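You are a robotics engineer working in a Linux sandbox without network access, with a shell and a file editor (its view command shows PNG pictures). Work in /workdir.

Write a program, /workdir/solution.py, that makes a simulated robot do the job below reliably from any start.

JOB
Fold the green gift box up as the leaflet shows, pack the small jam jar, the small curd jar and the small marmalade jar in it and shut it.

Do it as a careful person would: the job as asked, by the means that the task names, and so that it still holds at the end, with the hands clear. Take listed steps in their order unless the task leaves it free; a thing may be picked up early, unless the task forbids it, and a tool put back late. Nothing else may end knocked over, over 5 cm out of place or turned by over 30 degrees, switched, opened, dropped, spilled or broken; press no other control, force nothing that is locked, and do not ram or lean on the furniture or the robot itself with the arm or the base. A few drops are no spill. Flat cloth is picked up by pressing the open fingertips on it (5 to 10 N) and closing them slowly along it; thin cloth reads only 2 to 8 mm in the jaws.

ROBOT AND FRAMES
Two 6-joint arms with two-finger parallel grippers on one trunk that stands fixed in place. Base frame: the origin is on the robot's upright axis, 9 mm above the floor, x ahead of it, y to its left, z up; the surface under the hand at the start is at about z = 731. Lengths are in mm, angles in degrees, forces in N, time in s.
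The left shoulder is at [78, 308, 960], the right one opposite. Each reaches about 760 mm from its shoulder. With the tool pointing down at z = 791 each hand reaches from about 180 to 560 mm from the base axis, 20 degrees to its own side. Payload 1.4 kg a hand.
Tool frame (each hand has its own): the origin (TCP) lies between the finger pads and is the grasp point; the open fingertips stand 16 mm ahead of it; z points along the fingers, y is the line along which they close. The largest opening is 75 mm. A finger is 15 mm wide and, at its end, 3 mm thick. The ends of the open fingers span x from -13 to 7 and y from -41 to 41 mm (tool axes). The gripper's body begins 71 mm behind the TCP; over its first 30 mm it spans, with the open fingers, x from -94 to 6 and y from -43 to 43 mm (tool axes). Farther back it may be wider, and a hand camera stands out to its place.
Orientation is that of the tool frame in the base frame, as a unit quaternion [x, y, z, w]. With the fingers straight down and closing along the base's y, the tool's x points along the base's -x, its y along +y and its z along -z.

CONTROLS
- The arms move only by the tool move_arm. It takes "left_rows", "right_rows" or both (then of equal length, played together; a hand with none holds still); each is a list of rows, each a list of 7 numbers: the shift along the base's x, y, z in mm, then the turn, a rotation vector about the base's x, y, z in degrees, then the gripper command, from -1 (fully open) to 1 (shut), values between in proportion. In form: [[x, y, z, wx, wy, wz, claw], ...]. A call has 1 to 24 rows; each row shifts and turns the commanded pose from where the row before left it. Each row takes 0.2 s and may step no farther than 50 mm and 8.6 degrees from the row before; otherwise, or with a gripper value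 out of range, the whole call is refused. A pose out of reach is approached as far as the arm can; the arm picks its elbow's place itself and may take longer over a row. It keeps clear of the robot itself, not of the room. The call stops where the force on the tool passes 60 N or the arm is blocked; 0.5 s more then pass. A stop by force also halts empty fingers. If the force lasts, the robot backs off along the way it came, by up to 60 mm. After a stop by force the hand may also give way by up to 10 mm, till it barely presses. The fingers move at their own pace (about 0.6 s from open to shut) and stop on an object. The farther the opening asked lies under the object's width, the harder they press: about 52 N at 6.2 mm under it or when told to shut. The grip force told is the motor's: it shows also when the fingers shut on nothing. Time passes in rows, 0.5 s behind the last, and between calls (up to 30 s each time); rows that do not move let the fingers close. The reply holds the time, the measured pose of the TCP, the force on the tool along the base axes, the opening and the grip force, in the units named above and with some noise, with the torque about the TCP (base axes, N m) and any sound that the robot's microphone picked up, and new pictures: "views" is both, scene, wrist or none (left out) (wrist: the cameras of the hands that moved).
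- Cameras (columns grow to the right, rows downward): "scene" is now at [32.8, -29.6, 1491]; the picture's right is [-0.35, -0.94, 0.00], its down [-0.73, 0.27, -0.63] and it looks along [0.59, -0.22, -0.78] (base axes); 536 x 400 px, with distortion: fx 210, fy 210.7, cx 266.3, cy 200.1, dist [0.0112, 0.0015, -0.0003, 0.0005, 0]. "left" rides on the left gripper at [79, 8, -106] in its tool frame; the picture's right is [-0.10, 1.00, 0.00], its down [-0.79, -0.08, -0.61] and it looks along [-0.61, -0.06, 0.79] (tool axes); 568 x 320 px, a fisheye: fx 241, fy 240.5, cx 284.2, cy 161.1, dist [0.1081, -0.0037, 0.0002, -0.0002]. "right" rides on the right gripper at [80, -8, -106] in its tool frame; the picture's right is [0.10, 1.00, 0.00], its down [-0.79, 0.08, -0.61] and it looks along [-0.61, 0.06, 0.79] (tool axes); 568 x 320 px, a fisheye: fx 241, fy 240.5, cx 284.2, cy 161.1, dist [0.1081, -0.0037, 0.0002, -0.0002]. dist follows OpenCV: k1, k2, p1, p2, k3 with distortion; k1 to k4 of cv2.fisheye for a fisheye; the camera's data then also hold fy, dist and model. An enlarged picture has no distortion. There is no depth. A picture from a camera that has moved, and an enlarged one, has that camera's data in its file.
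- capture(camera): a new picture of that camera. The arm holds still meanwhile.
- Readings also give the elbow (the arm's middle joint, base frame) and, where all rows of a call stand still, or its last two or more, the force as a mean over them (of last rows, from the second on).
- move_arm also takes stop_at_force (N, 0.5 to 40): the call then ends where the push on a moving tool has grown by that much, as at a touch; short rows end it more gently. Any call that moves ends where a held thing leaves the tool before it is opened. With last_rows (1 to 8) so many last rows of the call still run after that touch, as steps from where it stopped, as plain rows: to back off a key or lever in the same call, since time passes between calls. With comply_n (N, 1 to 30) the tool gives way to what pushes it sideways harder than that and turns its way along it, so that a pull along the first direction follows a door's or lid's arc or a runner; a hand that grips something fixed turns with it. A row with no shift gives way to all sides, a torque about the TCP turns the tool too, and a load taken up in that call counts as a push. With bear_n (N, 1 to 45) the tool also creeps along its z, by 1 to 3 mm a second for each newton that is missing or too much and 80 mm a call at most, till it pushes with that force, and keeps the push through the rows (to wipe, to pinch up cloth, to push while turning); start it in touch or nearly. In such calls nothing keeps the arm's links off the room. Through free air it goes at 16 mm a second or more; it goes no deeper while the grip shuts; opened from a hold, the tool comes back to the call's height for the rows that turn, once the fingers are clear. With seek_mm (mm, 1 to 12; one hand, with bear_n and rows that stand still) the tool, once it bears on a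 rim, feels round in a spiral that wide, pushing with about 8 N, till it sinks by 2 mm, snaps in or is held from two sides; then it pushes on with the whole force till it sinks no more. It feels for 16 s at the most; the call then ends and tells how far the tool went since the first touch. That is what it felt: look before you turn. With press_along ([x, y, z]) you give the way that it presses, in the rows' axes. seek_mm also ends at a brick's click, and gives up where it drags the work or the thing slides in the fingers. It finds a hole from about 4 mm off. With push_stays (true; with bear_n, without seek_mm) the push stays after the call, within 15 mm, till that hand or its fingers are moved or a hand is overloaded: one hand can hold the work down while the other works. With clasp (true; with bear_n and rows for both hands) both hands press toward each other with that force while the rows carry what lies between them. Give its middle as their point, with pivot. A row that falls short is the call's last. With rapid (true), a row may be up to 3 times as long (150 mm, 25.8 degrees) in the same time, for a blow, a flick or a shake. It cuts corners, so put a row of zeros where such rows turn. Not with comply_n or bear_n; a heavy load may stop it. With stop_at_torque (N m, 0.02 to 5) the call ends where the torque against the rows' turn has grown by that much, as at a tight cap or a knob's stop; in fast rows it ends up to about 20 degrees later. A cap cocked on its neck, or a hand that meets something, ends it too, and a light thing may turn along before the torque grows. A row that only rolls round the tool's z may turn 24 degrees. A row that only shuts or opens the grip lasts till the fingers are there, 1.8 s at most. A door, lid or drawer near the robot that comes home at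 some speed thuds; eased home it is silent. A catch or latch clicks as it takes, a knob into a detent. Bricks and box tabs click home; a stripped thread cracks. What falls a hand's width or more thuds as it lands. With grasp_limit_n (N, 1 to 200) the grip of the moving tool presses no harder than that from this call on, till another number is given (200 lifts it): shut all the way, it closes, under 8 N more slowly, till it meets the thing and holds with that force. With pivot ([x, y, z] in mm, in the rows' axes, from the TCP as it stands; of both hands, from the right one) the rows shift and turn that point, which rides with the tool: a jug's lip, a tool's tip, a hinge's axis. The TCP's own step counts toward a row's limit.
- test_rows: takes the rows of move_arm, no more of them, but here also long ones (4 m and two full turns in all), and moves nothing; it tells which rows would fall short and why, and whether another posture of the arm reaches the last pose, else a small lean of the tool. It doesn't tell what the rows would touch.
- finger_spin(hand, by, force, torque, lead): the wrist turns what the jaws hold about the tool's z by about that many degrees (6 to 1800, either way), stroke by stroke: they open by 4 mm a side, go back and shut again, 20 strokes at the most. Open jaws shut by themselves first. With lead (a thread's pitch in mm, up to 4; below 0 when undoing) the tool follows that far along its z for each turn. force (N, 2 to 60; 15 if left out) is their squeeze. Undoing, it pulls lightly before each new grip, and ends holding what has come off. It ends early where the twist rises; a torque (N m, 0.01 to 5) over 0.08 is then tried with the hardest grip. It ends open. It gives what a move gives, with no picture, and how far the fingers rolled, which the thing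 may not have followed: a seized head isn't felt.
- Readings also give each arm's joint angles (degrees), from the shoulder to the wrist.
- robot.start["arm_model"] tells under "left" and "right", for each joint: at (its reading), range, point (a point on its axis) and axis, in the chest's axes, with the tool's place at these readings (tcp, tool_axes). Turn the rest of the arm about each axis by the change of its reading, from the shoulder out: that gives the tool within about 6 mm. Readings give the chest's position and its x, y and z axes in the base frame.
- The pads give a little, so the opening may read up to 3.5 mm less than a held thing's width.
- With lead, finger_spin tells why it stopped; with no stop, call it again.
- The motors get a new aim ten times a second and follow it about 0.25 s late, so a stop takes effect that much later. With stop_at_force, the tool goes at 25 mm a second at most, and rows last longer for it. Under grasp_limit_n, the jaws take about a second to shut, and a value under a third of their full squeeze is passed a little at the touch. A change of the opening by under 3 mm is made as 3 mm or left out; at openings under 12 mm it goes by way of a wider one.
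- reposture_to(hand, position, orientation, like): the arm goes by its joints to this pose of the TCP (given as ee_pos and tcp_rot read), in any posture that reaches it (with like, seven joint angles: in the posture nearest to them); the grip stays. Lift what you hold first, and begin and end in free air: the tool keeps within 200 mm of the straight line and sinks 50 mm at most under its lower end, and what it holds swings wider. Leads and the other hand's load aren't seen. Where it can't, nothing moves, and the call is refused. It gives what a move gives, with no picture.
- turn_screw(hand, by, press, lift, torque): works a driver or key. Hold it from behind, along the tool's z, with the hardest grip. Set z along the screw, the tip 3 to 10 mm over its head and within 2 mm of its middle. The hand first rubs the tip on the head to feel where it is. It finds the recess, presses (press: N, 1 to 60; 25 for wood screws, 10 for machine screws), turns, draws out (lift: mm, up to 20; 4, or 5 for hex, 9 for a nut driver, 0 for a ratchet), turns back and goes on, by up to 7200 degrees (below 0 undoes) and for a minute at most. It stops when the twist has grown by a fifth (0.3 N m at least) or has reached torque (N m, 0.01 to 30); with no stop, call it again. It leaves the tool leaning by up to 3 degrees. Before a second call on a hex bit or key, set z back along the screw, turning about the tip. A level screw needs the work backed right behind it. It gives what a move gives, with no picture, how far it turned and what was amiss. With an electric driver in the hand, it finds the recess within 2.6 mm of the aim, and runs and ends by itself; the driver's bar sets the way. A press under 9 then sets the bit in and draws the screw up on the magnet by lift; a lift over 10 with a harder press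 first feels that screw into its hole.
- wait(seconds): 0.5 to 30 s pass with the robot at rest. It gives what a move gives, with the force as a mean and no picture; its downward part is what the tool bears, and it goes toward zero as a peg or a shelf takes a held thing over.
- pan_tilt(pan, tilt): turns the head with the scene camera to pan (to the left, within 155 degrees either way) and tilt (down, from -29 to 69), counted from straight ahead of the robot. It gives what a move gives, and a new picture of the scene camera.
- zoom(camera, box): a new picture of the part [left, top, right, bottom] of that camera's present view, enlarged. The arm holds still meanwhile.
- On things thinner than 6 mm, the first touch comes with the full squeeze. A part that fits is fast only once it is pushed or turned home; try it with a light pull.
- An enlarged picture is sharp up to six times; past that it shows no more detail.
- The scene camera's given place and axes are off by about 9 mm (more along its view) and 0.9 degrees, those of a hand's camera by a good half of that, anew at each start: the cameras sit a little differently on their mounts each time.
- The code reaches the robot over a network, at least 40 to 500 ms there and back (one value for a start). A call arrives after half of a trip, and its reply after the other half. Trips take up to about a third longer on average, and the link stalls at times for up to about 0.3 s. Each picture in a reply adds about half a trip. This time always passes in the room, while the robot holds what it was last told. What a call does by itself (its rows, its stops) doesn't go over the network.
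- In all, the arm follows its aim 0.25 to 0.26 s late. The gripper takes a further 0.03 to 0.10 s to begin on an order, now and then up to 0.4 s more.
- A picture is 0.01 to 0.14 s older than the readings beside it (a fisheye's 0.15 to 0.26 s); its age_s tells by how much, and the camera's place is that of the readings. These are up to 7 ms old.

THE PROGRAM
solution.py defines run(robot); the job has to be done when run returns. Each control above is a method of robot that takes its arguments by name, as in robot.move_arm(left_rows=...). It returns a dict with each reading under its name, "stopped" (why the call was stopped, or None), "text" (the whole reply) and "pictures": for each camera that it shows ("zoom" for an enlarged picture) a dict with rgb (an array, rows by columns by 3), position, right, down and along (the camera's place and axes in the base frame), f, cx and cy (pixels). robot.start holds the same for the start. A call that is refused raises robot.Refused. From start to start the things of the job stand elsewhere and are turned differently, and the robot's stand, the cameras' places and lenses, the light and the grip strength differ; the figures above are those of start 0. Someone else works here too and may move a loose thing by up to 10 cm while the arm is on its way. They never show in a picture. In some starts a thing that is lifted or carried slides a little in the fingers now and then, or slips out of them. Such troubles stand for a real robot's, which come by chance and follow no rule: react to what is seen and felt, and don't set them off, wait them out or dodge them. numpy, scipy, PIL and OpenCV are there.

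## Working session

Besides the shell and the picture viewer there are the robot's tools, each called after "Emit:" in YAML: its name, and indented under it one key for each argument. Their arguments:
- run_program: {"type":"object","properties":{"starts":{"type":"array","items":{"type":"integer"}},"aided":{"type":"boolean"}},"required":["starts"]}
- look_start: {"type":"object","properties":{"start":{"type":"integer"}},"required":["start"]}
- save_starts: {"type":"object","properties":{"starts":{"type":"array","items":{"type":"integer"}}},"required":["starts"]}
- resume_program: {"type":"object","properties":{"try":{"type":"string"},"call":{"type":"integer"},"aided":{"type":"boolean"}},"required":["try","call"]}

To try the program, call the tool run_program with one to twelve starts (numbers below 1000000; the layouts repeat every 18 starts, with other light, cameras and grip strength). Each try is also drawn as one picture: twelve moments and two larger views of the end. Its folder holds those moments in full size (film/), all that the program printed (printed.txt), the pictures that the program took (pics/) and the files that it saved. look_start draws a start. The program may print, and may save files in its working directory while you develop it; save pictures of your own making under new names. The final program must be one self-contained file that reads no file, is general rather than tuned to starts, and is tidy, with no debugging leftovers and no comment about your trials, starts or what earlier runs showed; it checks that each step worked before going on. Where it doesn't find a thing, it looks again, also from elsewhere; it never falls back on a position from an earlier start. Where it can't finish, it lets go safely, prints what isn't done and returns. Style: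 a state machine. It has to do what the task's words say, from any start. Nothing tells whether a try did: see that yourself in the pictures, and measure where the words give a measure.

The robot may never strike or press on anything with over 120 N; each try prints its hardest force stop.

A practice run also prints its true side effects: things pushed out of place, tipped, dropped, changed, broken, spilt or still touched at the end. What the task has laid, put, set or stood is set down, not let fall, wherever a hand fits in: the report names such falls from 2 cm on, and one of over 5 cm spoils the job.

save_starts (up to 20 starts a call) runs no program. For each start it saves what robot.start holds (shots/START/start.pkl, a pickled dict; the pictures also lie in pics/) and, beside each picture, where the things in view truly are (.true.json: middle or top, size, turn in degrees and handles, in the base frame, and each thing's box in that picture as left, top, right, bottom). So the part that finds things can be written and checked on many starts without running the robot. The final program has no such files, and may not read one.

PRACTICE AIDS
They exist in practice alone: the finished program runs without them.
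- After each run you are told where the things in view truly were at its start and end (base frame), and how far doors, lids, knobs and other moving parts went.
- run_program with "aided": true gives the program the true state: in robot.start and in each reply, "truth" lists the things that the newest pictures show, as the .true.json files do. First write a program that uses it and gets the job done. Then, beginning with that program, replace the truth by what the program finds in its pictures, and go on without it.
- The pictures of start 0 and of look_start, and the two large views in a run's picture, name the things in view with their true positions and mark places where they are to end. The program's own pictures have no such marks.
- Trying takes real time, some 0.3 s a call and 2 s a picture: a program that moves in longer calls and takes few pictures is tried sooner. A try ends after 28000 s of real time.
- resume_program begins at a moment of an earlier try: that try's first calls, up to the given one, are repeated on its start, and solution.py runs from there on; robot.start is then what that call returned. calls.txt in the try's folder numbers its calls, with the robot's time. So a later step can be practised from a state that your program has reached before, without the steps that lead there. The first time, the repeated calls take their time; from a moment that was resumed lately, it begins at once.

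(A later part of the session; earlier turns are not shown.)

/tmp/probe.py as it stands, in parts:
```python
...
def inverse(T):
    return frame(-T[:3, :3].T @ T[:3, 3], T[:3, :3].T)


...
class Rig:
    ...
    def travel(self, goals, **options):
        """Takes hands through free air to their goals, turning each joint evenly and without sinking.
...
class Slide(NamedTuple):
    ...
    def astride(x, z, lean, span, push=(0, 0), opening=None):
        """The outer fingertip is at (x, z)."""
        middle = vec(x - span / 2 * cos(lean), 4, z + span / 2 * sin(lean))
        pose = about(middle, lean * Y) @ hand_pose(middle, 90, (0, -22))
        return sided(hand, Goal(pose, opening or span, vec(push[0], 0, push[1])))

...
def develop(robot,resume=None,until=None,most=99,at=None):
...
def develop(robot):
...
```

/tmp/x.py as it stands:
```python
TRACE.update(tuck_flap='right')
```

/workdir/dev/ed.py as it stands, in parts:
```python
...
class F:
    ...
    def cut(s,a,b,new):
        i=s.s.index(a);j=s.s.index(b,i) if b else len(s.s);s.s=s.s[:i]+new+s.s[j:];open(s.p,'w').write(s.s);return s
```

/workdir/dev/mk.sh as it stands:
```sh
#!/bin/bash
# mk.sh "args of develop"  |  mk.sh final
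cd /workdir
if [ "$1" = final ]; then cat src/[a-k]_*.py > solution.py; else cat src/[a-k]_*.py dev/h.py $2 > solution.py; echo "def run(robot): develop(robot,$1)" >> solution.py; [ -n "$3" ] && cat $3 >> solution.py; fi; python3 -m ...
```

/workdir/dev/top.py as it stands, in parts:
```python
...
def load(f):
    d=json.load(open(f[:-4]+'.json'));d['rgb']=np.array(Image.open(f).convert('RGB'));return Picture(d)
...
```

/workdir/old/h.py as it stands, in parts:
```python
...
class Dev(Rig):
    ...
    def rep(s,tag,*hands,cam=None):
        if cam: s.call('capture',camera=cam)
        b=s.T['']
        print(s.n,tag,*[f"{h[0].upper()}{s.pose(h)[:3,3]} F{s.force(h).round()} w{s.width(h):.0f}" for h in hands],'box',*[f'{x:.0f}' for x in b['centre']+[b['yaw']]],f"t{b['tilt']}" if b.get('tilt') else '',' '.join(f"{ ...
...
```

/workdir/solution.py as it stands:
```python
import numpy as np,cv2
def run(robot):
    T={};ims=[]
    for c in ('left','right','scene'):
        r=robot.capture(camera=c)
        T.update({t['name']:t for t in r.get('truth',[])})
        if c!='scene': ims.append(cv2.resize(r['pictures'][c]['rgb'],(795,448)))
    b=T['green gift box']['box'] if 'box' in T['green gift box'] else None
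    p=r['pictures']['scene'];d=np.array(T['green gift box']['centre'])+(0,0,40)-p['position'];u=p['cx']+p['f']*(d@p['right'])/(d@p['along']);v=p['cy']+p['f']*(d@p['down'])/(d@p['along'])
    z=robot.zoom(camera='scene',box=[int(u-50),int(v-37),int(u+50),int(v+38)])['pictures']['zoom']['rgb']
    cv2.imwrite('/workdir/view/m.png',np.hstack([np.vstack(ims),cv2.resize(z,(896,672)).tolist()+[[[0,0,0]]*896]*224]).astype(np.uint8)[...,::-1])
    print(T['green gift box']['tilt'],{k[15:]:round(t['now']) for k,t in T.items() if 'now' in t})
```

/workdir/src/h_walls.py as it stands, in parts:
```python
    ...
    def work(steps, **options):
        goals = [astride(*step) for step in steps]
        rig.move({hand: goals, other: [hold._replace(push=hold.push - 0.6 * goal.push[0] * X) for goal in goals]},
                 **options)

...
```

View /workdir/view/m.png

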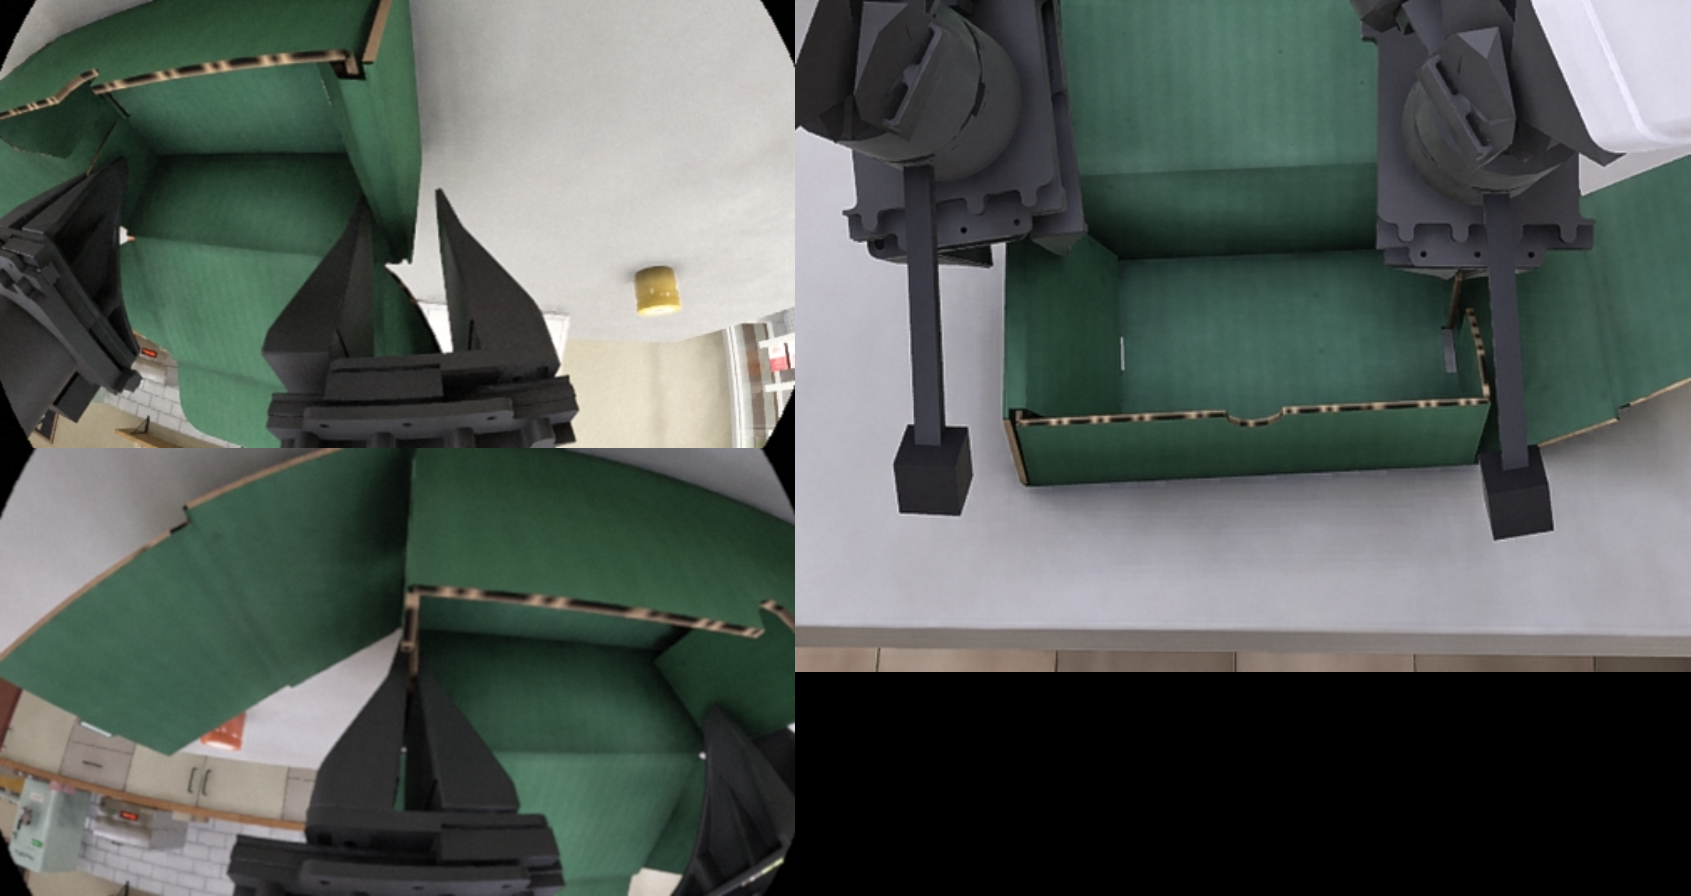

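```bash
cd /workdir && for d in runs/110_start* runs/10[3-7]_start*; do [ -f $d/log.txt ] && grep -A3 -E 'look roll_side.*(lo|ro)=[2-5][0-9]/' $d/log.txt | grep -v '^--' | grep -v '  !' | awk -v d=$(basename $d) '/look/{e=$0; sub(/.*err/,"",e); sub(/ front.*/,"",e); sub(/ [rl][oti]=.*/,"",e); getline; print d, e, $4,$5,$6,$7,$8,$9,$10,$11,$12,$13,$14,$15,$16}' ; done | sed -E 's/ +/ /g' | cut -c1-110
```

```text
110_start12 [ 4.2 -0. ] -0.7 L[-78 22 28] lag[ -1 -18 -17] F[ 2 0 -11] w33.9 R[93
110_start13 [-7.2 -1.2] 0.1 L[-79 -7 5] lag[-1 11 6] F[ 0 1 -4] w31.7 R[90 14
110_start13 [-6.5 2.4] 0.3 roll the left side wall in: the left outer panel stands at 51
110_start13 [-9.4 0. ] -0.3 L[-81 -10 5] lag[ 1 14 6] F[ 0 1 -4] w30.7 R[90
110_start13 [-7.2 2.6] 0.3 roll the left side wall in: the left outer panel stands at 50
110_start13 [-8.9 0.1] 0.4 L[-80 -4 6] lag[1 8 5] F[ 1 1 -4] w32.1 R[92 13
110_start13 [-7.2 2.5] 0.8 roll the left side wall in: the left outer panel stands at 50
110_start15 [ 2. -4.2] -0.1 L[-78 -4 6] lag[-1 8 5] F[ 0 0 -3] w31.2 R[90 22
110_start15 [ 4.4 -2.8] -0.3 R[80 -3 6] lag[-1 7 5] F[ 0 0 -4] w32.0 L[-48 -54
110_start16 [-5.8 -0.7] -0.2 L[-77 1 11] lag[-2 3 0] F[ 0 1 -6] w32.4 R[90 19
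110_start16 [-6.2 3.3] 0.0 R[81 -7 6] lag[-2 11 5] F[-1 1 -4] w31.4 L[-47 -54 38]
110_start17 [-15.1 3.1] -0.8 L[-69 -1 8] lag[-10 5 3] F[-1 1 -4] w31.5 R[93 18 26]
110_start17 [-14.7 1.3] 0.2 R[78 -6 6] lag[ 1 10 5] F[ 0 1 -4] w32.2 L[-49
110_start3 [-7.8 -3. ] -1.0 L[-84 -7 5] lag[ 5 11 6] F[ 1 1 -4] w32.3 R[92
110_start3 [-7.8 -1.2] -1.9 R[81 -3 6] lag[-2 7 6] F[-1 1 -4] w32.0 L[-48 -53 37]
110_start4 [-6. -2.6] -1.2 L[-78 -4 5] lag[-1 8 6] F[ 0 1 -3] w32.0 R[91 18
110_start4 [-3.8 -2.3] -1.2 R[81 -7 5] lag[-2 11 6] F[ 0 1 -4] w31.2 L[-47 -53
110_start6 [-6.1 -0.4] 0.0 L[-78 -2 7] lag[-1 6 4] F[ 0 1 -4] w33.0 R[89 18
110_start6 [-5.1 2.1] -0.5 R[86 -7 6] lag[-7 11 6] F[-1 1 -5] w31.8 L[-48 -55 37]
```

```bash
cd /workdir && echo "TRACE.update(roll_side='left')" > /tmp/x.py && dev/mk.sh "resume=('110_start13',284),until='RIGHT_ROLL',most=1" /tmp/x.py
```

```text
(no output)
```

Emit:
resume_program:
  try: "110_start13"
  call: 284
  aided: true

```text
start 13: the program ran to its end; ended at 544 s after 21 calls; force stops 0; side effects: none; picture: runs/113_start13/film.png
truly, at the start (base frame, mm): green gift box middle [363.0, 27.0, 743.0], turned -177.0 degrees; small jam jar middle [570.0, 295.0, 762.0], turned 24.0 degrees; green gift box inside top [363.0, 23.0, 745.0], turned -177.0 degrees; small curd jar middle [475.0, 206.0, 762.0], turned -15.0 degrees; small marmalade jar middle [351.0, -322.0, 762.0], turned -1.0 degrees; green gift box right lid wing middle [266.0, -142.0, 743.0], turned to 0.0 degrees (shut 90.0, open 0.0); green gift box right back ear middle [254.0, -60.0, 743.0], turned to 0.0 degrees (shut 90.0, open 0.0); green gift box lid middle [371.0, -137.0, 743.0], turned to -0.0 degrees (shut 90.0, open 0.0); green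 gift box back wall middle [367.0, -56.0, 743.0], turned to -0.0 degrees (shut 90.0, open 0.0); green gift box right outer wall middle [238.0, 21.0, 743.0], turned to -0.0 degrees (shut 90.0, open 0.0); green gift box right wall top middle [203.0, 20.0, 743.0], turned to -0.0 degrees (shut 90.0, open 0.0); green gift box right inner wall middle [169.0, 18.0, 743.0], turned to -0.0 degrees (shut 90.0, open 0.0); green gift box tuck flap middle [374.0, -215.0, 743.0], turned to -0.0 degrees (shut 90.0, open 0.0); green gift box right front ear middle [247.0, 103.0, 743.0], turned to -0.0 degrees (shut 90.0, open 0.0); green gift box left lid wing middle [476.0, -132.0, 743.0], turned to 0.0 degrees (shut 90.0, open 0.0); green gift box left back ear middle [479.0, -49.0, 743.0], turned to 0.0 degrees (shut 90.0, open 0.0)
truly, at the end (base frame, mm): green gift box middle [408.0, 1.0, 743.0], turned -92.0 degrees; small jam jar middle [570.0, 295.0, 762.0], turned 24.0 degrees; green gift box inside top [412.0, 1.0, 745.0], turned -92.0 degrees; small curd jar middle [514.0, 401.0, 762.0], turned 11.0 degrees; small marmalade jar middle [335.0, -421.0, 762.0], turned -21.0 degrees; green gift box right lid wing middle [495.0, -107.0, 844.0], turned to 0.1 degrees (shut 90.0, open 0.0); green gift box left inner wall middle [413.0, 168.0, 809.0], turned to 9.6 degrees (shut 90.0, open 0.0); green gift box right front ear middle [373.0, -88.0, 776.0], turned to 89.9 degrees (shut 90.0, open 0.0); green gift box right inner wall middle [403.0, -173.0, 803.0], turned to 1.3 degrees (shut 90.0, open 0.0); green gift box right wall top middle [403.0, -146.0, 782.0], turned to 1.3 degrees (shut 90.0, open 0.0); green gift box right back ear middle [437.0, -91.0, 775.0], turned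 to 86.8 degrees (shut 90.0, open 0.0); green gift box right outer wall middle [404.0, -118.0, 762.0], turned to 35.4 degrees (shut 90.0, open 0.0); green gift box lid middle [498.0, -2.0, 844.0], turned to -33.7 degrees (shut 90.0, open 0.0); green gift box left wall top middle [412.0, 149.0, 781.0], turned to 11.4 degrees (shut 90.0, open 0.0); green gift box front wall middle [353.0, 3.0, 774.0], turned to 83.6 degrees (shut 90.0, open 0.0); green gift box back wall middle [463.0, -1.0, 775.0], turned to 83.9 degrees (shut 90.0, open 0.0)
truly, parts that move: green gift box right lid wing turns from 90 (shut) to 0 (open) degrees: 0 at the start, 0 to 0.1 on the way, 0.1 at the end; green gift box right back ear turns from 90 (shut) to 0 (open) degrees: 0 at the start, -60.9 to 171.9 on the way, 86.8 at the end; green gift box lid turns from 90 (shut) to 0 (open) degrees: -0 at the start, -67.1 to 11 on the way, -33.7 at the end; green gift box back wall turns from 90 (shut) to 0 (open) degrees: -0 at the start, -0 to 156.7 on the way, 83.9 at the end; green gift box right outer wall turns from 90 (shut) to 0 (open) degrees: -0 at the start, -0 to 79.5 on the way, 35.4 at the end; green gift box right wall top turns from 90 (shut) to 0 (open) degrees: -0 at the start, -0 to 7.1 on the way, 1.3 at the end; green gift box right inner wall turns from 90 (shut) to 0 (open) degrees: -0 at the start, -0 to 6.3 on the way, 1.3 at the end; green gift box tuck flap turns from 90 (shut) to 0 (open) degrees: -0 at the start, -0 to 41.4 on the way, 17.5 at the end
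Trying to roll the left side wall in: the box doesn't look as it should.
```

```bash
cd /workdir && cat runs/113_start13/log.txt | sed -E 's/ +/ /g' | cut -c1-170
```

```text
STATE 284 LEFT_ROLL box 404 2 -89 rfe=90 lt=5 front=84 rbe=89 ro=36 lo=35 lfe=90 lbe=81
 285 m hold_back_ear R[ 90 19 104] lag[ 0 -2 1] F[0 0 0] w30.4
 286 look hold_back_ear r #0 335/368 err[-8.5 1.3] -0.0 front=84/84 back=64/66 rbe=88/89
 287 m hold_back_ear R[91 40 41] lag[ 0 -2 -1] F[ 0 0 -1] w30.4
 288 m hold_back_ear R[90 40 39] lag[ 1 -3 0] F[-1 0 -1] w30.4
 289 m hold_back_ear R[92 35 35] lag[-1 2 4] F[0 0 0] w30.4
 290 m hold_back_ear R[91 37 39] lag[0 0 1] F[0 0 1] w30.4
 291 m hold_back_ear R[90 39 40] lag[ 1 -1 -1] F[0 0 0] w2.1
 292 m hold_back_ear R[89 18 26] lag[1 7 6] F[ 1 -2 -18] w2.1
 293 m roll_side L[-232 5 126] lag[ 0 -1 2] F[-1 -1 1] w45.6
 > 294 box 406 3 -90 rbe=88 ro=36 rfe=90 back=89 front=84 lid=-34 lt=5
 295 m roll_side L[-192 5 51] lag[ 3 -1 -9] F[ 6 3 -4] w45.4
 > 296 box 408 1 -92 rbe=87 li=18 ro=35 rfe=90 lt=22 lo=23 back=90 front=84
 297 LOST roll_side #1 [(94, 194), (93, 192)] box 408 1 -92 rbe=87 li=16 ro=35 rfe=90 lt=20 lo=25 back=90 front=84
!! Trying to roll the left side wall in: the box doesn't look as it should.
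 298 m release L[-193 2 53] lag[ 1 3 -2] F[2 1 0] w45.4
 299 m release L[-193 2 54] lag[ 1 3 -3] F[2 2 0] w59.4
 300 m release L[-235 -16 74] lag[ 1 2 -3] F[1 2 0] w59.4
 301 m release L[-237 -15 142] lag[3 1 0] F[3 3 0] w59.4
 302 m release R[92 21 29] lag[ 0 -6 -5] F[-1 0 -2] w2.1
 303 m release R[93 16 26] lag[ 0 0 -1] F[-1 0 -2] w16.2
 304 m release R[95 -4 71] lag[-2 0 0] F[0 0 0] w16.2
 305 m release R[ 93 -1 140] lag[-1 -3 1] F[ 0 -1 2] w16.2
END 305 State.LEFT_ROLL box 408 1 -92 li=10 rfe=90 rbe=87 ro=35 lid=-34 lt=11 front=84 back=84 cpu 12
```

```bash
cd /workdir && python3 - <<'E'
import sys;sys.path.insert(0,'dev');from ed import F
F('h_').rep("""    rig.travel({hand: astride(245, 110, 55, 45)})
    rig.go(hand, astride(240, 40, 62, 45), astride(200, 22, 62, 45))""","""    rig.travel({hand: astride(255, 110, 55, 45)})
    rig.go(hand, astride(245, 22, 62, 40), astride(200, 18, 62, 40))""")
E
dev/mk.sh "resume=('110_start13',284),until='RIGHT_ROLL',most=1" /tmp/x.py
```

```text
(no output)
```

Emit:
resume_program:
  try: "110_start13"
  call: 284
  aided: true

```text
start 13: the program ran to its end; ended at 563 s after 34 calls; force stops 0; side effects: none; picture: runs/114_start13/film.png
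truly, at the start (base frame, mm): green gift box middle [363.0, 27.0, 743.0], turned -177.0 degrees; small jam jar middle [570.0, 295.0, 762.0], turned 24.0 degrees; green gift box inside top [363.0, 23.0, 745.0], turned -177.0 degrees; small curd jar middle [475.0, 206.0, 762.0], turned -15.0 degrees; small marmalade jar middle [351.0, -322.0, 762.0], turned -1.0 degrees; green gift box right lid wing middle [266.0, -142.0, 743.0], turned to 0.0 degrees (shut 90.0, open 0.0); green gift box right back ear middle [254.0, -60.0, 743.0], turned to 0.0 degrees (shut 90.0, open 0.0); green gift box lid middle [371.0, -137.0, 743.0], turned to -0.0 degrees (shut 90.0, open 0.0); green gift box back wall middle [367.0, -56.0, 743.0], turned to -0.0 degrees (shut 90.0, open 0.0); green gift box right outer wall middle [238.0, 21.0, 743.0], turned to -0.0 degrees (shut 90.0, open 0.0); green gift box right wall top middle [203.0, 20.0, 743.0], turned to -0.0 degrees (shut 90.0, open 0.0); green gift box right inner wall middle [169.0, 18.0, 743.0], turned to -0.0 degrees (shut 90.0, open 0.0); green gift box tuck flap middle [374.0, -215.0, 743.0], turned to -0.0 degrees (shut 90.0, open 0.0); green gift box right front ear middle [247.0, 103.0, 743.0], turned to -0.0 degrees (shut 90.0, open 0.0); green gift box left lid wing middle [476.0, -132.0, 743.0], turned to 0.0 degrees (shut 90.0, open 0.0); green gift box left back ear middle [479.0, -49.0, 743.0], turned to 0.0 degrees (shut 90.0, open 0.0)
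truly, at the end (base frame, mm): green gift box middle [406.0, -2.0, 743.0], turned -91.0 degrees; small jam jar middle [570.0, 295.0, 762.0], turned 24.0 degrees; green gift box inside top [410.0, -2.0, 745.0], turned -91.0 degrees; small curd jar middle [514.0, 401.0, 762.0], turned 11.0 degrees; small marmalade jar middle [335.0, -421.0, 762.0], turned -21.0 degrees; green gift box right lid wing middle [497.0, -108.0, 843.0], turned to 0.1 degrees (shut 90.0, open 0.0); green gift box right front ear middle [373.0, -91.0, 776.0], turned to 89.9 degrees (shut 90.0, open 0.0); green gift box right inner wall middle [404.0, -176.0, 802.0], turned to 1.3 degrees (shut 90.0, open 0.0); green gift box right back ear middle [437.0, -93.0, 776.0], turned to 87.7 degrees (shut 90.0, open 0.0); green gift box right wall top middle [404.0, -149.0, 782.0], turned to 1.2 degrees (shut 90.0, open 0.0); green gift box right outer wall middle [405.0, -121.0, 762.0], turned to 35.3 degrees (shut 90.0, open 0.0); green gift box lid middle [498.0, -3.0, 843.0], turned to -35.8 degrees (shut 90.0, open 0.0); green gift box left inner wall middle [407.0, 103.0, 812.0], turned to 67.8 degrees (shut 90.0, open 0.0); green gift box front wall middle [351.0, -1.0, 774.0], turned to 83.4 degrees (shut 90.0, open 0.0); green gift box back wall middle [461.0, -2.0, 775.0], turned to 83.7 degrees (shut 90.0, open 0.0); green gift box left lid wing middle [499.0, 102.0, 843.0], turned to 0.0 degrees (shut 90.0, open 0.0)
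truly, parts that move: green gift box right lid wing turns from 90 (shut) to 0 (open) degrees: 0 at the start, 0 to 0.1 on the way, 0.1 at the end; green gift box right back ear turns from 90 (shut) to 0 (open) degrees: 0 at the start, 0 to 89.7 on the way, 87.7 at the end; green gift box lid turns from 90 (shut) to 0 (open) degrees: -0 at the start, -35.8 to -0 on the way, -35.8 at the end; green gift box back wall turns from 90 (shut) to 0 (open) degrees: -0 at the start, -0 to 92.7 on the way, 83.7 at the end; green gift box right outer wall turns from 90 (shut) to 0 (open) degrees: -0 at the start, -0 to 35.5 on the way, 35.3 at the end; green gift box right wall top turns from 90 (shut) to 0 (open) degrees: -0 at the start, -0 to 1.3 on the way, 1.2 at the end; green gift box right inner wall turns from 90 (shut) to 0 (open) degrees: -0 at the start, -0 to 1.3 on the way, 1.3 at the end; green gift box tuck flap turns from 90 (shut) to 0 (open) degrees: -0 at the start, -0 to 17.3 on the way, 17.3 at the end
Trying to roll the left side wall in: the left outer panel stands at 49 degrees.
```

```bash
cd /workdir && cat runs/114_start13/log.txt | sed -E 's/ +/ /g' | grep -v release | tail -n +8 | cut -c1-170
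```

```text
 291 m hold_back_ear R[91 38 40] lag[ 0 -1 -1] F[0 0 1] w30.4
 292 m hold_back_ear R[90 39 41] lag[ 1 -1 -1] F[0 0 1] w2.1
 293 m hold_back_ear R[91 16 25] lag[-1 9 7] F[ 0 -2 -18] w2.1
 294 m roll_side L[-239 4 128] lag[-3 0 1] F[-1 -1 1] w45.6
 > 295 box 406 1 -90 rbe=89 ro=35 rfe=90 back=89 front=84 lid=-34 lt=5
 296 m roll_side L[-193 2 36] lag[ 2 2 -1] F[ 3 1 -1] w39.5
 > 297 box 406 1 -90 rbe=89 ro=35 rfe=90 lt=5 lo=31 back=89 front=84
 298 look roll_side l #1 132/168 err[-8. -0.7] 0.4 front=85/84 back=88/89 lo=32/31 lt=3/5 li=2/2
 300 m roll_side L[-81 -8 5] lag[ 2 12 6] F[ 0 1 -4] w30.4 R[90 13 24] lag[ 0 12 8] F[ 0 -2 -17] w2.1
 > 301 box 405 0 -90 rbe=89 li=97 lo=90 lfe=90 ro=35 lbe=90 lt=64 rfe=90 front=84
 302 m roll_side L[-91 -3 8] lag[1 7 5] F[0 0 3] w9.0 R[93 13 24] lag[-3 12 8] F[ 1 -2 -18] w2.1
 > 303 box 406 -1 -90 t1 lo=90 rbe=88 li=116 lfe=90 ro=35 lbe=90 lt=64 rfe=90 back=91
 304 m roll_side L[-95 -6 3] lag[ 5 10 9] F[-7 0 -7] w9.2 R[95 13 23] lag[-5 12 9] F[ 4 -2 -17] w2.1
 > 305 box 406 -1 -90 lo=90 rbe=88 li=115 lfe=90 ro=35 lbe=90 lt=64 rfe=90 back=91
 306 m roll_side L[-99 -6 3] lag[ 5 10 2] F[-6 2 -9] w18.3 R[95 13 23] lag[-5 12 9] F[ 4 -2 -17] w2.1
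 > 307 box 406 -1 -90 lo=90 rbe=88 li=116 lfe=90 ro=35 lbe=90 lt=64 rfe=90 back=91
 308 m roll_side L[-89 3 90] lag[-1 1 0] F[0 0 1] w30.0 R[93 13 23] lag[-3 13 9] F[ 1 -2 -17] w2.1
 > 309 box 406 -2 -90 rbe=88 li=68 ro=35 rfe=90 lt=36 lfe=88 lbe=88 lo=51
 310 look roll_side l #2 196/233 err[-6.4 2.3] 0.1 lo=49/51 lt=47/36 li=60/68
!! Trying to roll the left side wall in: the left outer panel stands at 49 degrees.
END 318 State.LEFT_ROLL box 406 -2 -91 rfe=90 rbe=88 ro=35 lid=-36 li=68 front=83 back=84 flap=17 cpu 12
```

```bash
cd /workdir && for d in runs/110_start{3,4,6,15,16,17}; do echo $d; awk '/STATE.*LEFT_ROLL/{p=1} /STATE.*PACK/{p=0} p' $d/log.txt | grep -E -A1 'click' | grep -v '^--' | sed -E 's/ +/ /g' | cut -c1-90 | paste - - ;  awk '/STATE.*LEFT_ROLL/{p=1} /STATE.*PACK/{p=0} p' $d/log.txt | grep -E 'look roll_side.*[lr]o=[89]' | sed -E 's/.*\] //'; done
```

```text
runs/110_start3
 ! 339 heard: click	 339 m roll_side L[-89 -4 61] lag[4 4 5] F[ 1 0 -15] w0.0
 ! 363 heard: click	 363 m roll_side R[86 -3 63] lag[-1 3 3] F[ 0 0 -15] w0.0
-0.8 lbe=81/90 lo=90/90 lt=80/76 li=100/104
-1.4 ro=90/90 rt=80/76 ri=100/103
runs/110_start4
 ! 289 heard: click	 289 m roll_side L[-88 -5 62] lag[3 5 4] F[ 0 0 -15] w0.0
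 ! 316 heard: click	 316 m roll_side R[88 -6 61] lag[-3 6 5] F[ -1 0 -15] w0.0
-0.5 lbe=82/90 lo=90/90 lt=80/73 li=100/106
-1.2 ro=90/90 rt=80/78 ri=100/102
runs/110_start6
 ! 319 heard: click	 319 m roll_side L[-96 3 4] lag[2 1 1] F[-6 0 -7] w18.6 R[94 17 25] lag[-4 8 6] F[ 4 -3 -1
 ! 359 heard: click	 359 m roll_side R[88 -6 62] lag[-3 6 4] F[ 0 0 -15] w0.0
-0.0 lo=90/90 lt=80/81 li=100/98
-0.3 ro=90/90 rt=80/77 ri=100/102
runs/110_start15
 ! 274 heard: click	 274 m roll_side L[-88 -6 62] lag[3 6 4] F[ 1 0 -15] w0.0
 ! 300 heard: click	 300 m roll_side R[89 -4 62] lag[-4 4 4] F[ 0 0 -15] w0.0
0.2 lbe=81/90 lo=90/90 lt=80/74 li=100/105
-0.3 ro=90/90 rt=80/78 ri=100/101
runs/110_start16
 ! 293 heard: click	 293 m roll_side L[-93 7 5] lag[-1 -3 0] F[-6 0 -7] w18.2 R[95 17 26] lag[-5 8 6] F[ 4 -2 
 ! 331 heard: click	 331 m roll_side R[86 -6 62] lag[-1 6 4] F[ 0 0 -15] w0.0
-0.2 lbe=79/89 lo=90/90 lt=80/83 li=100/96 rbe=84/96
-1.1 ro=90/90 rt=79/76 ri=100/103
runs/110_start17
 ! 297 heard: click	 297 m roll_side L[-89 5 2] lag[-5 -1 3] F[-7 0 -5] w17.9 R[97 14 25] lag[-7 11 7] F[ 4 -2
 ! 335 heard: click	 335 m roll_side R[89 -7 61] lag[-4 7 5] F[ 0 0 -16] w0.0
-0.4 lbe=81/89 lo=90/90 lt=80/81 li=100/98 rbe=86/95
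-0.3 ro=90/90 rt=80/77 ri=100/102
```

```bash
cd /workdir && cp src/h_walls.py /tmp/h_walls_110.py && python3 - <<'E'
import sys;sys.path.insert(0,'dev');from ed import F
F('h_').cut("""    work([(175, 25, 62, 45),""","""    work([(103, 6, -5, 18""","""    for step in [(175, 25, 62, 45), (145, 40, 64, 56, (-1, 0)), (118, 46, 65, 60, (-1.7, -0.5)), (96, 43, 62, 57, (-3, -3)),
          (95, 40, 48, 47, (-2, -5.5)), (95, 46, 30, 35, (-1.2, -8)), (95, 42, 14, 31, (-1, -8)),
          (95, 28, 0, 28, (-1, -6))]:
        work([step], speed=60)
    work([(95, 30, -2, 20, (-1, -3)), (95, 32, -2, 10, (0, -1), 0)], rest=4, grasp_limit_n=16)
    work([(95, 30, -2, 10, (3, -12), 0)], speed=60, rest=2)
    work([(95, 20, -2, 10, (4, -18), 0)], speed=60, rest=2)
    work([(95, 8, -2, 10, (5, -22), 0)], speed=60, rest=2)
    work([(95, 8, -2, 10, (5, -22), 0)], speed=60, rest=2, grasp_limit_n=11)
    work([(95, 8, -2, 10, (5, -22), 0)], speed=60, rest=2, grasp_limit_n=8)
    work([(95, 8, -3, 10, (6, -10), 8)], speed=60, rest=2, grasp_limit_n=200)
""")
E
grep -n "103, 6, -5" src/h_walls.py; cat dev/ed.py; dev/mk.sh "resume=('110_start13',284),until='RIGHT_ROLL',most=1" /tmp/x.py
```

```text
328:    work([(103, 6, -5, 18, (6, -7))], speed=20, rest=2)
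import os
class F:
    def __init__(s,n): s.p=[f'/workdir/src/{f}' for f in os.listdir('/workdir/src') if f.startswith(n)][0] if '/' not in n else n;s.s=open(s.p).read()
    def rep(s,a,b):
        assert a in s.s,a
        s.s=s.s.replace(a,b);open(s.p,'w').write(s.s);return s
    def cut(s,a,b,new):
        i=s.s.index(a);j=s.s.index(b,i) if b else len(s.s);s.s=s.s[:i]+new+s.s[j:];open(s.p,'w').write(s.s);return s
```

Emit:
resume_program:
  try: "110_start13"
  call: 284
  aided: true

```text
start 13: the program ran to its end; ended at 578 s after 55 calls; force stops 0; side effects: none; picture: runs/115_start13/film.png
truly, at the start (base frame, mm): green gift box middle [363.0, 27.0, 743.0], turned -177.0 degrees; small jam jar middle [570.0, 295.0, 762.0], turned 24.0 degrees; green gift box inside top [363.0, 23.0, 745.0], turned -177.0 degrees; small curd jar middle [475.0, 206.0, 762.0], turned -15.0 degrees; small marmalade jar middle [351.0, -322.0, 762.0], turned -1.0 degrees; green gift box right lid wing middle [266.0, -142.0, 743.0], turned to 0.0 degrees (shut 90.0, open 0.0); green gift box right back ear middle [254.0, -60.0, 743.0], turned to 0.0 degrees (shut 90.0, open 0.0); green gift box lid middle [371.0, -137.0, 743.0], turned to -0.0 degrees (shut 90.0, open 0.0); green gift box back wall middle [367.0, -56.0, 743.0], turned to -0.0 degrees (shut 90.0, open 0.0); green gift box right outer wall middle [238.0, 21.0, 743.0], turned to -0.0 degrees (shut 90.0, open 0.0); green gift box right wall top middle [203.0, 20.0, 743.0], turned to -0.0 degrees (shut 90.0, open 0.0); green gift box right inner wall middle [169.0, 18.0, 743.0], turned to -0.0 degrees (shut 90.0, open 0.0); green gift box tuck flap middle [374.0, -215.0, 743.0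], turned to -0.0 degrees (shut 90.0, open 0.0); green gift box right front ear middle [247.0, 103.0, 743.0], turned to -0.0 degrees (shut 90.0, open 0.0); green gift box left lid wing middle [476.0, -132.0, 743.0], turned to 0.0 degrees (shut 90.0, open 0.0); green gift box left back ear middle [479.0, -49.0, 743.0], turned to 0.0 degrees (shut 90.0, open 0.0)
truly, at the end (base frame, mm): green gift box middle [401.0, -2.0, 743.0], turned -92.0 degrees; small jam jar middle [570.0, 295.0, 762.0], turned 24.0 degrees; green gift box inside top [405.0, -2.0, 745.0], turned -92.0 degrees; small curd jar middle [514.0, 401.0, 762.0], turned 11.0 degrees; small marmalade jar middle [335.0, -421.0, 762.0], turned -21.0 degrees; green gift box right lid wing middle [490.0, -110.0, 842.0], turned to 0.1 degrees (shut 90.0, open 0.0); green gift box right front ear middle [364.0, -93.0, 776.0], turned to 84.1 degrees (shut 90.0, open 0.0); green gift box right back ear middle [430.0, -94.0, 776.0], turned to 85.5 degrees (shut 90.0, open 0.0); green gift box right wall top middle [396.0, -152.0, 776.0], turned to 1.2 degrees (shut 90.0, open 0.0); green gift box right inner wall middle [395.0, -181.0, 795.0], turned to 1.3 degrees (shut 90.0, open 0.0); green gift box right outer wall middle [397.0, -122.0, 759.0], turned to 29.9 degrees (shut 90.0, open 0.0); green gift box lid middle [493.0, -4.0, 843.0], turned to -36.0 degrees (shut 90.0, open 0.0); green gift box left inner wall middle [404.0, 103.0, 811.0], turned to 68.4 degrees (shut 90.0, open 0.0); green gift box front wall middle [345.0, 0.0, 774.0], turned to 82.2 degrees (shut 90.0, open 0.0); green gift box back wall middle [456.0, -3.0, 775.0], turned to 83.4 degrees (shut 90.0, open 0.0); green gift box left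 lid wing middle [496.0, 101.0, 842.0], turned to 0.0 degrees (shut 90.0, open 0.0)
truly, parts that move: green gift box right lid wing turns from 90 (shut) to 0 (open) degrees: 0 at the start, 0 to 0.1 on the way, 0.1 at the end; green gift box right back ear turns from 90 (shut) to 0 (open) degrees: 0 at the start, 0 to 90.4 on the way, 85.5 at the end; green gift box lid turns from 90 (shut) to 0 (open) degrees: -0 at the start, -36 to -0 on the way, -36 at the end; green gift box back wall turns from 90 (shut) to 0 (open) degrees: -0 at the start, -0 to 91.6 on the way, 83.4 at the end; green gift box right outer wall turns from 90 (shut) to 0 (open) degrees: -0 at the start, -0 to 35.5 on the way, 29.9 at the end; green gift box right wall top turns from 90 (shut) to 0 (open) degrees: -0 at the start, -0 to 1.3 on the way, 1.2 at the end; green gift box right inner wall turns from 90 (shut) to 0 (open) degrees: -0 at the start, -0 to 1.3 on the way, 1.3 at the end; green gift box tuck flap turns from 90 (shut) to 0 (open) degrees: -0 at the start, -0 to 17.3 on the way, 17.3 at the end
Trying to roll the left side wall in: the left outer panel stands at 50 degrees.
```

```bash
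cd /workdir && cat > dev/ro.sh <<'E'
#!/bin/bash
# compact roll trace
for d in /workdir/runs/$1*; do awk '/look roll_side/{p=1} p' $d/log.txt | sed -E 's/ +/ /g; s/ m roll_side//; s/ (rbe|lfe|lbe|rfe|ro|front|back)=(3[0-9]|8[0-9]|9[0-9])//g; s/\[ /[/g' | grep -v release | awk '{ if ($1==">") print substr($0,7); else if ($0 ~ /lag/) printf "%s |", $0; else print}' | cut -c1-170; done
E
chmod +x dev/ro.sh; dev/ro.sh 115
```

```text
 296 look roll_side l #1 123/160 err[-8.6 -0.1] -0.3/84/89 lo=33/32 lt=3/5 li=2/2
 297 L[-167 4 44] lag[2 0 1] F[2 1 -1] w45.4 R[90 16 22] lag[0 9 10] F[1 -2 -16] w2.1 | box 405 0 -89 lt=5 lo=47
 299 L[-134 2 64] lag[2 2 2] F[3 1 -1] w56.3 R[89 17 23] lag[1 8 9] F[0 -2 -16] w2.1 | box 404 -1 -89 lt=6 lo=73
 301 L[-106 2 72] lag[0 2 1] F[3 1 0] w59.2 R[88 14 21] lag[2 11 11] F[0 -3 -15] w2.1 | box 403 -1 -88 lt=7 li=2 lo=90
 303 L[-85 1 64] lag[3 3 4] F[5 1 -3] w56.3 R[88 14 21] lag[2 11 11] F[-1 -3 -15] w2.1 | box 403 -2 -88 lt=36 li=12 lo=90
 305 L[-82 1 56] lag[2 3 1] F[4 1 -7] w46.8 R[89 14 21] lag[1 11 11] F[0 -3 -15] w2.1 | box 403 -2 -88 lt=63 lo=90 li=14
 307 L[-81 1 58] lag[1 3 -4] F[3 2 -12] w35.1 R[89 14 21] lag[1 11 11] F[0 -3 -16] w2.1 | box 403 -2 -88 lt=58 li=34 lo=90
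 309 L[-81 0 44] lag[1 4 2] F[1 0 -8] w29.0 R[90 14 21] lag[0 11 11] F[1 -2 -16] w2.1 | box 403 -2 -88 lt=66 li=72 lo=90
 311 L[-81 -5 19] lag[0 9 9] F[-1 0 -2] w26.7 R[90 14 21] lag[0 11 11] F[1 -2 -16] w2.1 | box 403 -2 -88 li=95 lo=90 lt=66
 313 L[-91 0 28] lag[1 4 4] F[-1 0 2] w8.8 R[91 13 20] lag[-1 12 11] F[1 -3 -15] w2.5 | box 403 -2 -89 t1 li=114 lo=90 lt=66
 315 L[-94 -11 13] lag[4 15 17] F[-5 -1 -4] w10.3 R[93 13 20] lag[-3 12 12] F[3 -3 -15] w2.5 | box 403 -2 -89 lo=90 li=115 lt=65
 317 L[-94 -17 2] lag[4 21 18] F[-6 -1 -11] w8.8 R[93 13 19] lag[-3 13 13] F[3 -3 -15] w2.5 | box 403 -2 -89 lo=90 li=115 lt=64
 319 L[-96 -20 -2] lag[6 24 10] F[-6 1 -22] w8.8 R[94 12 19] lag[-4 13 13] F[4 -3 -15] w2.5 | box 403 -2 -89 lo=90 li=115 lt=65
 321 L[-96 -20 -2] lag[6 24 10] F[-6 1 -22] w8.6 R[95 11 17] lag[-5 14 14] F[4 -3 -14] w2.9 | box 402 -2 -89 lo=90 li=115 lt=65
 323 L[-96 -20 -2] lag[6 24 9] F[-6 1 -22] w8.6 R[96 5 11] lag[-6 20 21] F[5 -4 -11] w2.9 | box 401 -2 -90 lo=90 li=115 lt=65
 325 L[-96 -14 2] lag[6 18 6] F[-6 2 -11] w9.2 R[96 2 10] lag[-6 23 22] F[6 -3 -11] w2.1 | box 401 -1 -91 lo=90 li=115 lt=65
 327 L[-100 -13 3] lag[6 17 2] F[-6 3 -10] w18.3 R[96 2 10] lag[-6 23 22] F[6 -3 -11] w2.1 | box 401 -1 -91 lo=90 li=114 lt=65
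 329 L[-89 2 89] lag[-1 2 1] F[-1 -1 2] w29.8 R[93 3 11] lag[-3 22 21] F[2 -3 -12] w2.1 | box 401 -2 -92 li=68 lt=37 lo=52
 331 look roll_side l #2 183/243 err[-6.7 2.9] 1.1 lo=50/52 lt=47/37 li=61/68
!! Trying to roll the left side wall in: the left outer panel stands at 50 degrees.
END 339 State.LEFT_ROLL box 401 -2 -92 lid=-36 li=68 lt=37 cpu 14
```

```bash
cd /workdir && python3 - <<'E'
import sys;sys.path.insert(0,'dev');from ed import F
F('h_').cut("""    for step in [(175, 25, 62, 45),""","""    work([(103, 6, -5, 18""","""    for step in [(175, 25, 62, 45), (145, 40, 64, 56, (-1, 0)), (118, 46, 65, 60, (-1.7, -0.5)), (96, 43, 62, 57, (-3, -3)),
          (95, 46, 48, 35, (-2.5, -9)), (95, 52, 30, 24, (-1.5, -13)), (95, 51, 16, 23, (-1, -13)),
          (95, 41, 8, 24, (-1, -10)), (95, 26, 2, 28, (-1, -4)), (95, 13, -3, 30, (-1, -2))]:
        work([step], speed=60)
    work([(95, 13, -3, 22, (-1, -1)), (95, 14, -2, 10, (0, 0), 8)], rest=2)
    work([(95, 12, -3, 10, (6, -10), 8)], speed=60, rest=2)
""")
E
cat > dev/multi.py <<'E'
def run(robot):
    import glob
    for name,call in RESUMES:
        t=[l for l in open(f'/workdir/runs/{name}/calls.txt') if l.split()[0].rstrip(':.')==str(call)]
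        S=pickle.load(open(f'/workdir/runs/{name}/states.pkl','rb'))[call][1][0]
        if all(np.linalg.norm((S['aim'][h]@inverse(TIP))[:3,3]-robot.start[f'{h}_ee_pos'])<12 for h in HANDS): return develop(robot,resume=(name,call),**ARGS)
E
rm dev/multi.py; dev/mk.sh "resume=('110_start12',263),until='RIGHT_ROLL',most=1" /tmp/x.py
```

```text
(no output)
```

Emit:
resume_program:
  try: "110_start12"
  call: 263
  aided: true

```text
start 12: the program ran to its end; ended at 544 s after 57 calls; force stops 0; side effects: none; picture: runs/116_start12/film.png
truly, at the start (base frame, mm): green gift box middle [408.0, 139.0, 745.0], turned -102.0 degrees; small jam jar middle [386.0, 398.0, 763.0], turned 126.0 degrees; green gift box inside top [412.0, 138.0, 746.0], turned -102.0 degrees; small curd jar middle [572.0, 314.0, 763.0], turned 104.0 degrees; small marmalade jar middle [629.0, -123.0, 763.0], turned 110.0 degrees; green gift box right front ear middle [304.0, 46.0, 745.0], turned to -0.0 degrees (shut 90.0, open 0.0); green gift box right inner wall middle [367.0, -51.0, 745.0], turned to -0.0 degrees (shut 90.0, open 0.0); green gift box right wall top middle [374.0, -18.0, 745.0], turned to -0.0 degrees (shut 90.0, open 0.0); green gift box right outer wall middle [381.0, 16.0, 745.0], turned to -0.0 degrees (shut 90.0, open 0.0); green gift box left front ear middle [352.0, 266.0, 745.0], turned to -0.0 degrees (shut 90.0, open 0.0); green gift box right back ear middle [464.0, 11.0, 745.0], turned to 0.0 degrees (shut 90.0, open 0.0); green gift box front wall middle [327.0, 156.0, 745.0], turned to 0.0 degrees (shut 90.0, open 0.0); green gift box left outer wall middle [434.0, 261.0, 745.0], turned to -0.0 degrees (shut 90.0, open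 0.0); green gift box left wall top middle [441.0, 295.0, 745.0], turned to -0.0 degrees (shut 90.0, open 0.0); green gift box left inner wall middle [448.0, 328.0, 745.0], turned to -0.0 degrees (shut 90.0, open 0.0); green gift box back wall middle [489.0, 121.0, 745.0], turned to -0.0 degrees (shut 90.0, open 0.0)
truly, at the end (base frame, mm): green gift box middle [397.0, -8.0, 745.0], turned -85.0 degrees; small jam jar middle [386.0, 398.0, 763.0], turned 126.0 degrees; green gift box inside top [401.0, -8.0, 746.0], turned -85.0 degrees; small curd jar middle [598.0, 335.0, 763.0], turned 107.0 degrees; small marmalade jar middle [644.0, -264.0, 763.0], turned 96.0 degrees; green gift box left wall top middle [389.0, 81.0, 807.0], turned to 93.9 degrees (shut 90.0, open 0.0); green gift box left lid wing middle [470.0, 103.0, 848.0], turned to -1.2 degrees (shut 90.0, open 0.0); green gift box right inner wall middle [412.0, -181.0, 805.0], turned to 1.3 degrees (shut 90.0, open 0.0); green gift box left inner wall middle [390.0, 78.0, 777.0], turned to 85.5 degrees (shut 90.0, open 0.0); green gift box left outer wall middle [389.0, 85.0, 776.0], turned to 89.6 degrees (shut 90.0, open 0.0); green gift box left front ear middle [360.0, 79.0, 775.0], turned to 89.4 degrees (shut 90.0, open 0.0); green gift box left back ear middle [419.0, 84.0, 775.0], turned to 89.4 degrees (shut 90.0, open 0.0); green gift box right wall top middle [410.0, -155.0, 784.0], turned to 1.2 degrees (shut 90.0, open 0.0); green gift box lid middle [479.0, -1.0, 848.0], turned to -33.5 degrees (shut 90.0, open 0.0); green gift box right lid wing middle [488.0, -106.0, 848.0], turned to 0.1 degrees (shut 90.0, open 0.0); green gift box front wall middle [345.0, -13.0, 776.0], turned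 to 88.5 degrees (shut 90.0, open 0.0)
truly, parts that move: green gift box right front ear turns from 90 (shut) to 0 (open) degrees: -0 at the start, -77.7 to 172 on the way, 90 at the end; green gift box right inner wall turns from 90 (shut) to 0 (open) degrees: -0 at the start, -0 to 6.2 on the way, 1.3 at the end; green gift box right wall top turns from 90 (shut) to 0 (open) degrees: -0 at the start, -0 to 7 on the way, 1.2 at the end; green gift box right outer wall turns from 90 (shut) to 0 (open) degrees: -0 at the start, -0.1 to 81.7 on the way, 36.1 at the end; green gift box left front ear turns from 90 (shut) to 0 (open) degrees: -0 at the start, -77.7 to 171.9 on the way, 89.4 at the end; green gift box right back ear turns from 90 (shut) to 0 (open) degrees: 0 at the start, -71 to 168.1 on the way, 86.6 at the end; green gift box front wall turns from 90 (shut) to 0 (open) degrees: 0 at the start, 0 to 161.2 on the way, 88.5 at the end; green gift box left outer wall turns from 90 (shut) to 0 (open) degrees: -0 at the start, -0 to 90.4 on the way, 89.6 at the end
```

```bash
cd /workdir && dev/mk.sh "resume=('110_start13',284),until='RIGHT_ROLL',most=1" /tmp/x.py
```

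```text
(no output)
```

Emit:
resume_program:
  try: "110_start13"
  call: 284
  aided: true

```text
start 13: the program ran to its end; ended at 576 s after 50 calls; force stops 0; side effects: none; picture: runs/117_start13/film.png
truly, at the start (base frame, mm): green gift box middle [363.0, 27.0, 743.0], turned -177.0 degrees; small jam jar middle [570.0, 295.0, 762.0], turned 24.0 degrees; green gift box inside top [363.0, 23.0, 745.0], turned -177.0 degrees; small curd jar middle [475.0, 206.0, 762.0], turned -15.0 degrees; small marmalade jar middle [351.0, -322.0, 762.0], turned -1.0 degrees; green gift box right lid wing middle [266.0, -142.0, 743.0], turned to 0.0 degrees (shut 90.0, open 0.0); green gift box right back ear middle [254.0, -60.0, 743.0], turned to 0.0 degrees (shut 90.0, open 0.0); green gift box lid middle [371.0, -137.0, 743.0], turned to -0.0 degrees (shut 90.0, open 0.0); green gift box back wall middle [367.0, -56.0, 743.0], turned to -0.0 degrees (shut 90.0, open 0.0); green gift box right outer wall middle [238.0, 21.0, 743.0], turned to -0.0 degrees (shut 90.0, open 0.0); green gift box right wall top middle [203.0, 20.0, 743.0], turned to -0.0 degrees (shut 90.0, open 0.0); green gift box right inner wall middle [169.0, 18.0, 743.0], turned to -0.0 degrees (shut 90.0, open 0.0); green gift box tuck flap middle [374.0, -215.0, 743.0], turned to -0.0 degrees (shut 90.0, open 0.0); green gift box right front ear middle [247.0, 103.0, 743.0], turned to -0.0 degrees (shut 90.0, open 0.0); green gift box left lid wing middle [476.0, -132.0, 743.0], turned to 0.0 degrees (shut 90.0, open 0.0); green gift box left back ear middle [479.0, -49.0, 743.0], turned to 0.0 degrees (shut 90.0, open 0.0)
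truly, at the end (base frame, mm): green gift box middle [407.0, 1.0, 743.0], turned -92.0 degrees; small jam jar middle [570.0, 295.0, 762.0], turned 24.0 degrees; green gift box inside top [411.0, 1.0, 745.0], turned -92.0 degrees; small curd jar middle [514.0, 401.0, 762.0], turned 11.0 degrees; small marmalade jar middle [335.0, -421.0, 762.0], turned -21.0 degrees; green gift box right lid wing middle [496.0, -107.0, 843.0], turned to 0.1 degrees (shut 90.0, open 0.0); green gift box right front ear middle [372.0, -88.0, 776.0], turned to 89.9 degrees (shut 90.0, open 0.0); green gift box right inner wall middle [402.0, -175.0, 801.0], turned to 1.3 degrees (shut 90.0, open 0.0); green gift box right back ear middle [437.0, -91.0, 776.0], turned to 87.1 degrees (shut 90.0, open 0.0); green gift box right wall top middle [402.0, -147.0, 781.0], turned to 1.3 degrees (shut 90.0, open 0.0); green gift box right outer wall middle [403.0, -119.0, 761.0], turned to 34.4 degrees (shut 90.0, open 0.0); green gift box lid middle [499.0, -2.0, 843.0], turned to -36.2 degrees (shut 90.0, open 0.0); green gift box left inner wall middle [410.0, 105.0, 811.0], turned to 64.7 degrees (shut 90.0, open 0.0); green gift box front wall middle [352.0, 2.0, 774.0], turned to 83.5 degrees (shut 90.0, open 0.0); green gift box back wall middle [462.0, -1.0, 775.0], turned to 83.6 degrees (shut 90.0, open 0.0); green gift box left lid wing middle [503.0, 103.0, 843.0], turned to 0.0 degrees (shut 90.0, open 0.0)
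truly, parts that move: green gift box right lid wing turns from 90 (shut) to 0 (open) degrees: 0 at the start, 0 to 0.1 on the way, 0.1 at the end; green gift box right back ear turns from 90 (shut) to 0 (open) degrees: 0 at the start, 0 to 89.4 on the way, 87.1 at the end; green gift box lid turns from 90 (shut) to 0 (open) degrees: -0 at the start, -36.3 to -0 on the way, -36.2 at the end; green gift box back wall turns from 90 (shut) to 0 (open) degrees: -0 at the start, -0 to 92.1 on the way, 83.6 at the end; green gift box right outer wall turns from 90 (shut) to 0 (open) degrees: -0 at the start, -0 to 35.5 on the way, 34.4 at the end; green gift box right wall top turns from 90 (shut) to 0 (open) degrees: -0 at the start, -0 to 1.3 on the way, 1.3 at the end; green gift box right inner wall turns from 90 (shut) to 0 (open) degrees: -0 at the start, -0 to 1.3 on the way, 1.3 at the end; green gift box tuck flap turns from 90 (shut) to 0 (open) degrees: -0 at the start, -0 to 17.3 on the way, 17.3 at the end
Trying to roll the left side wall in: the left outer panel stands at 49 degrees.
```

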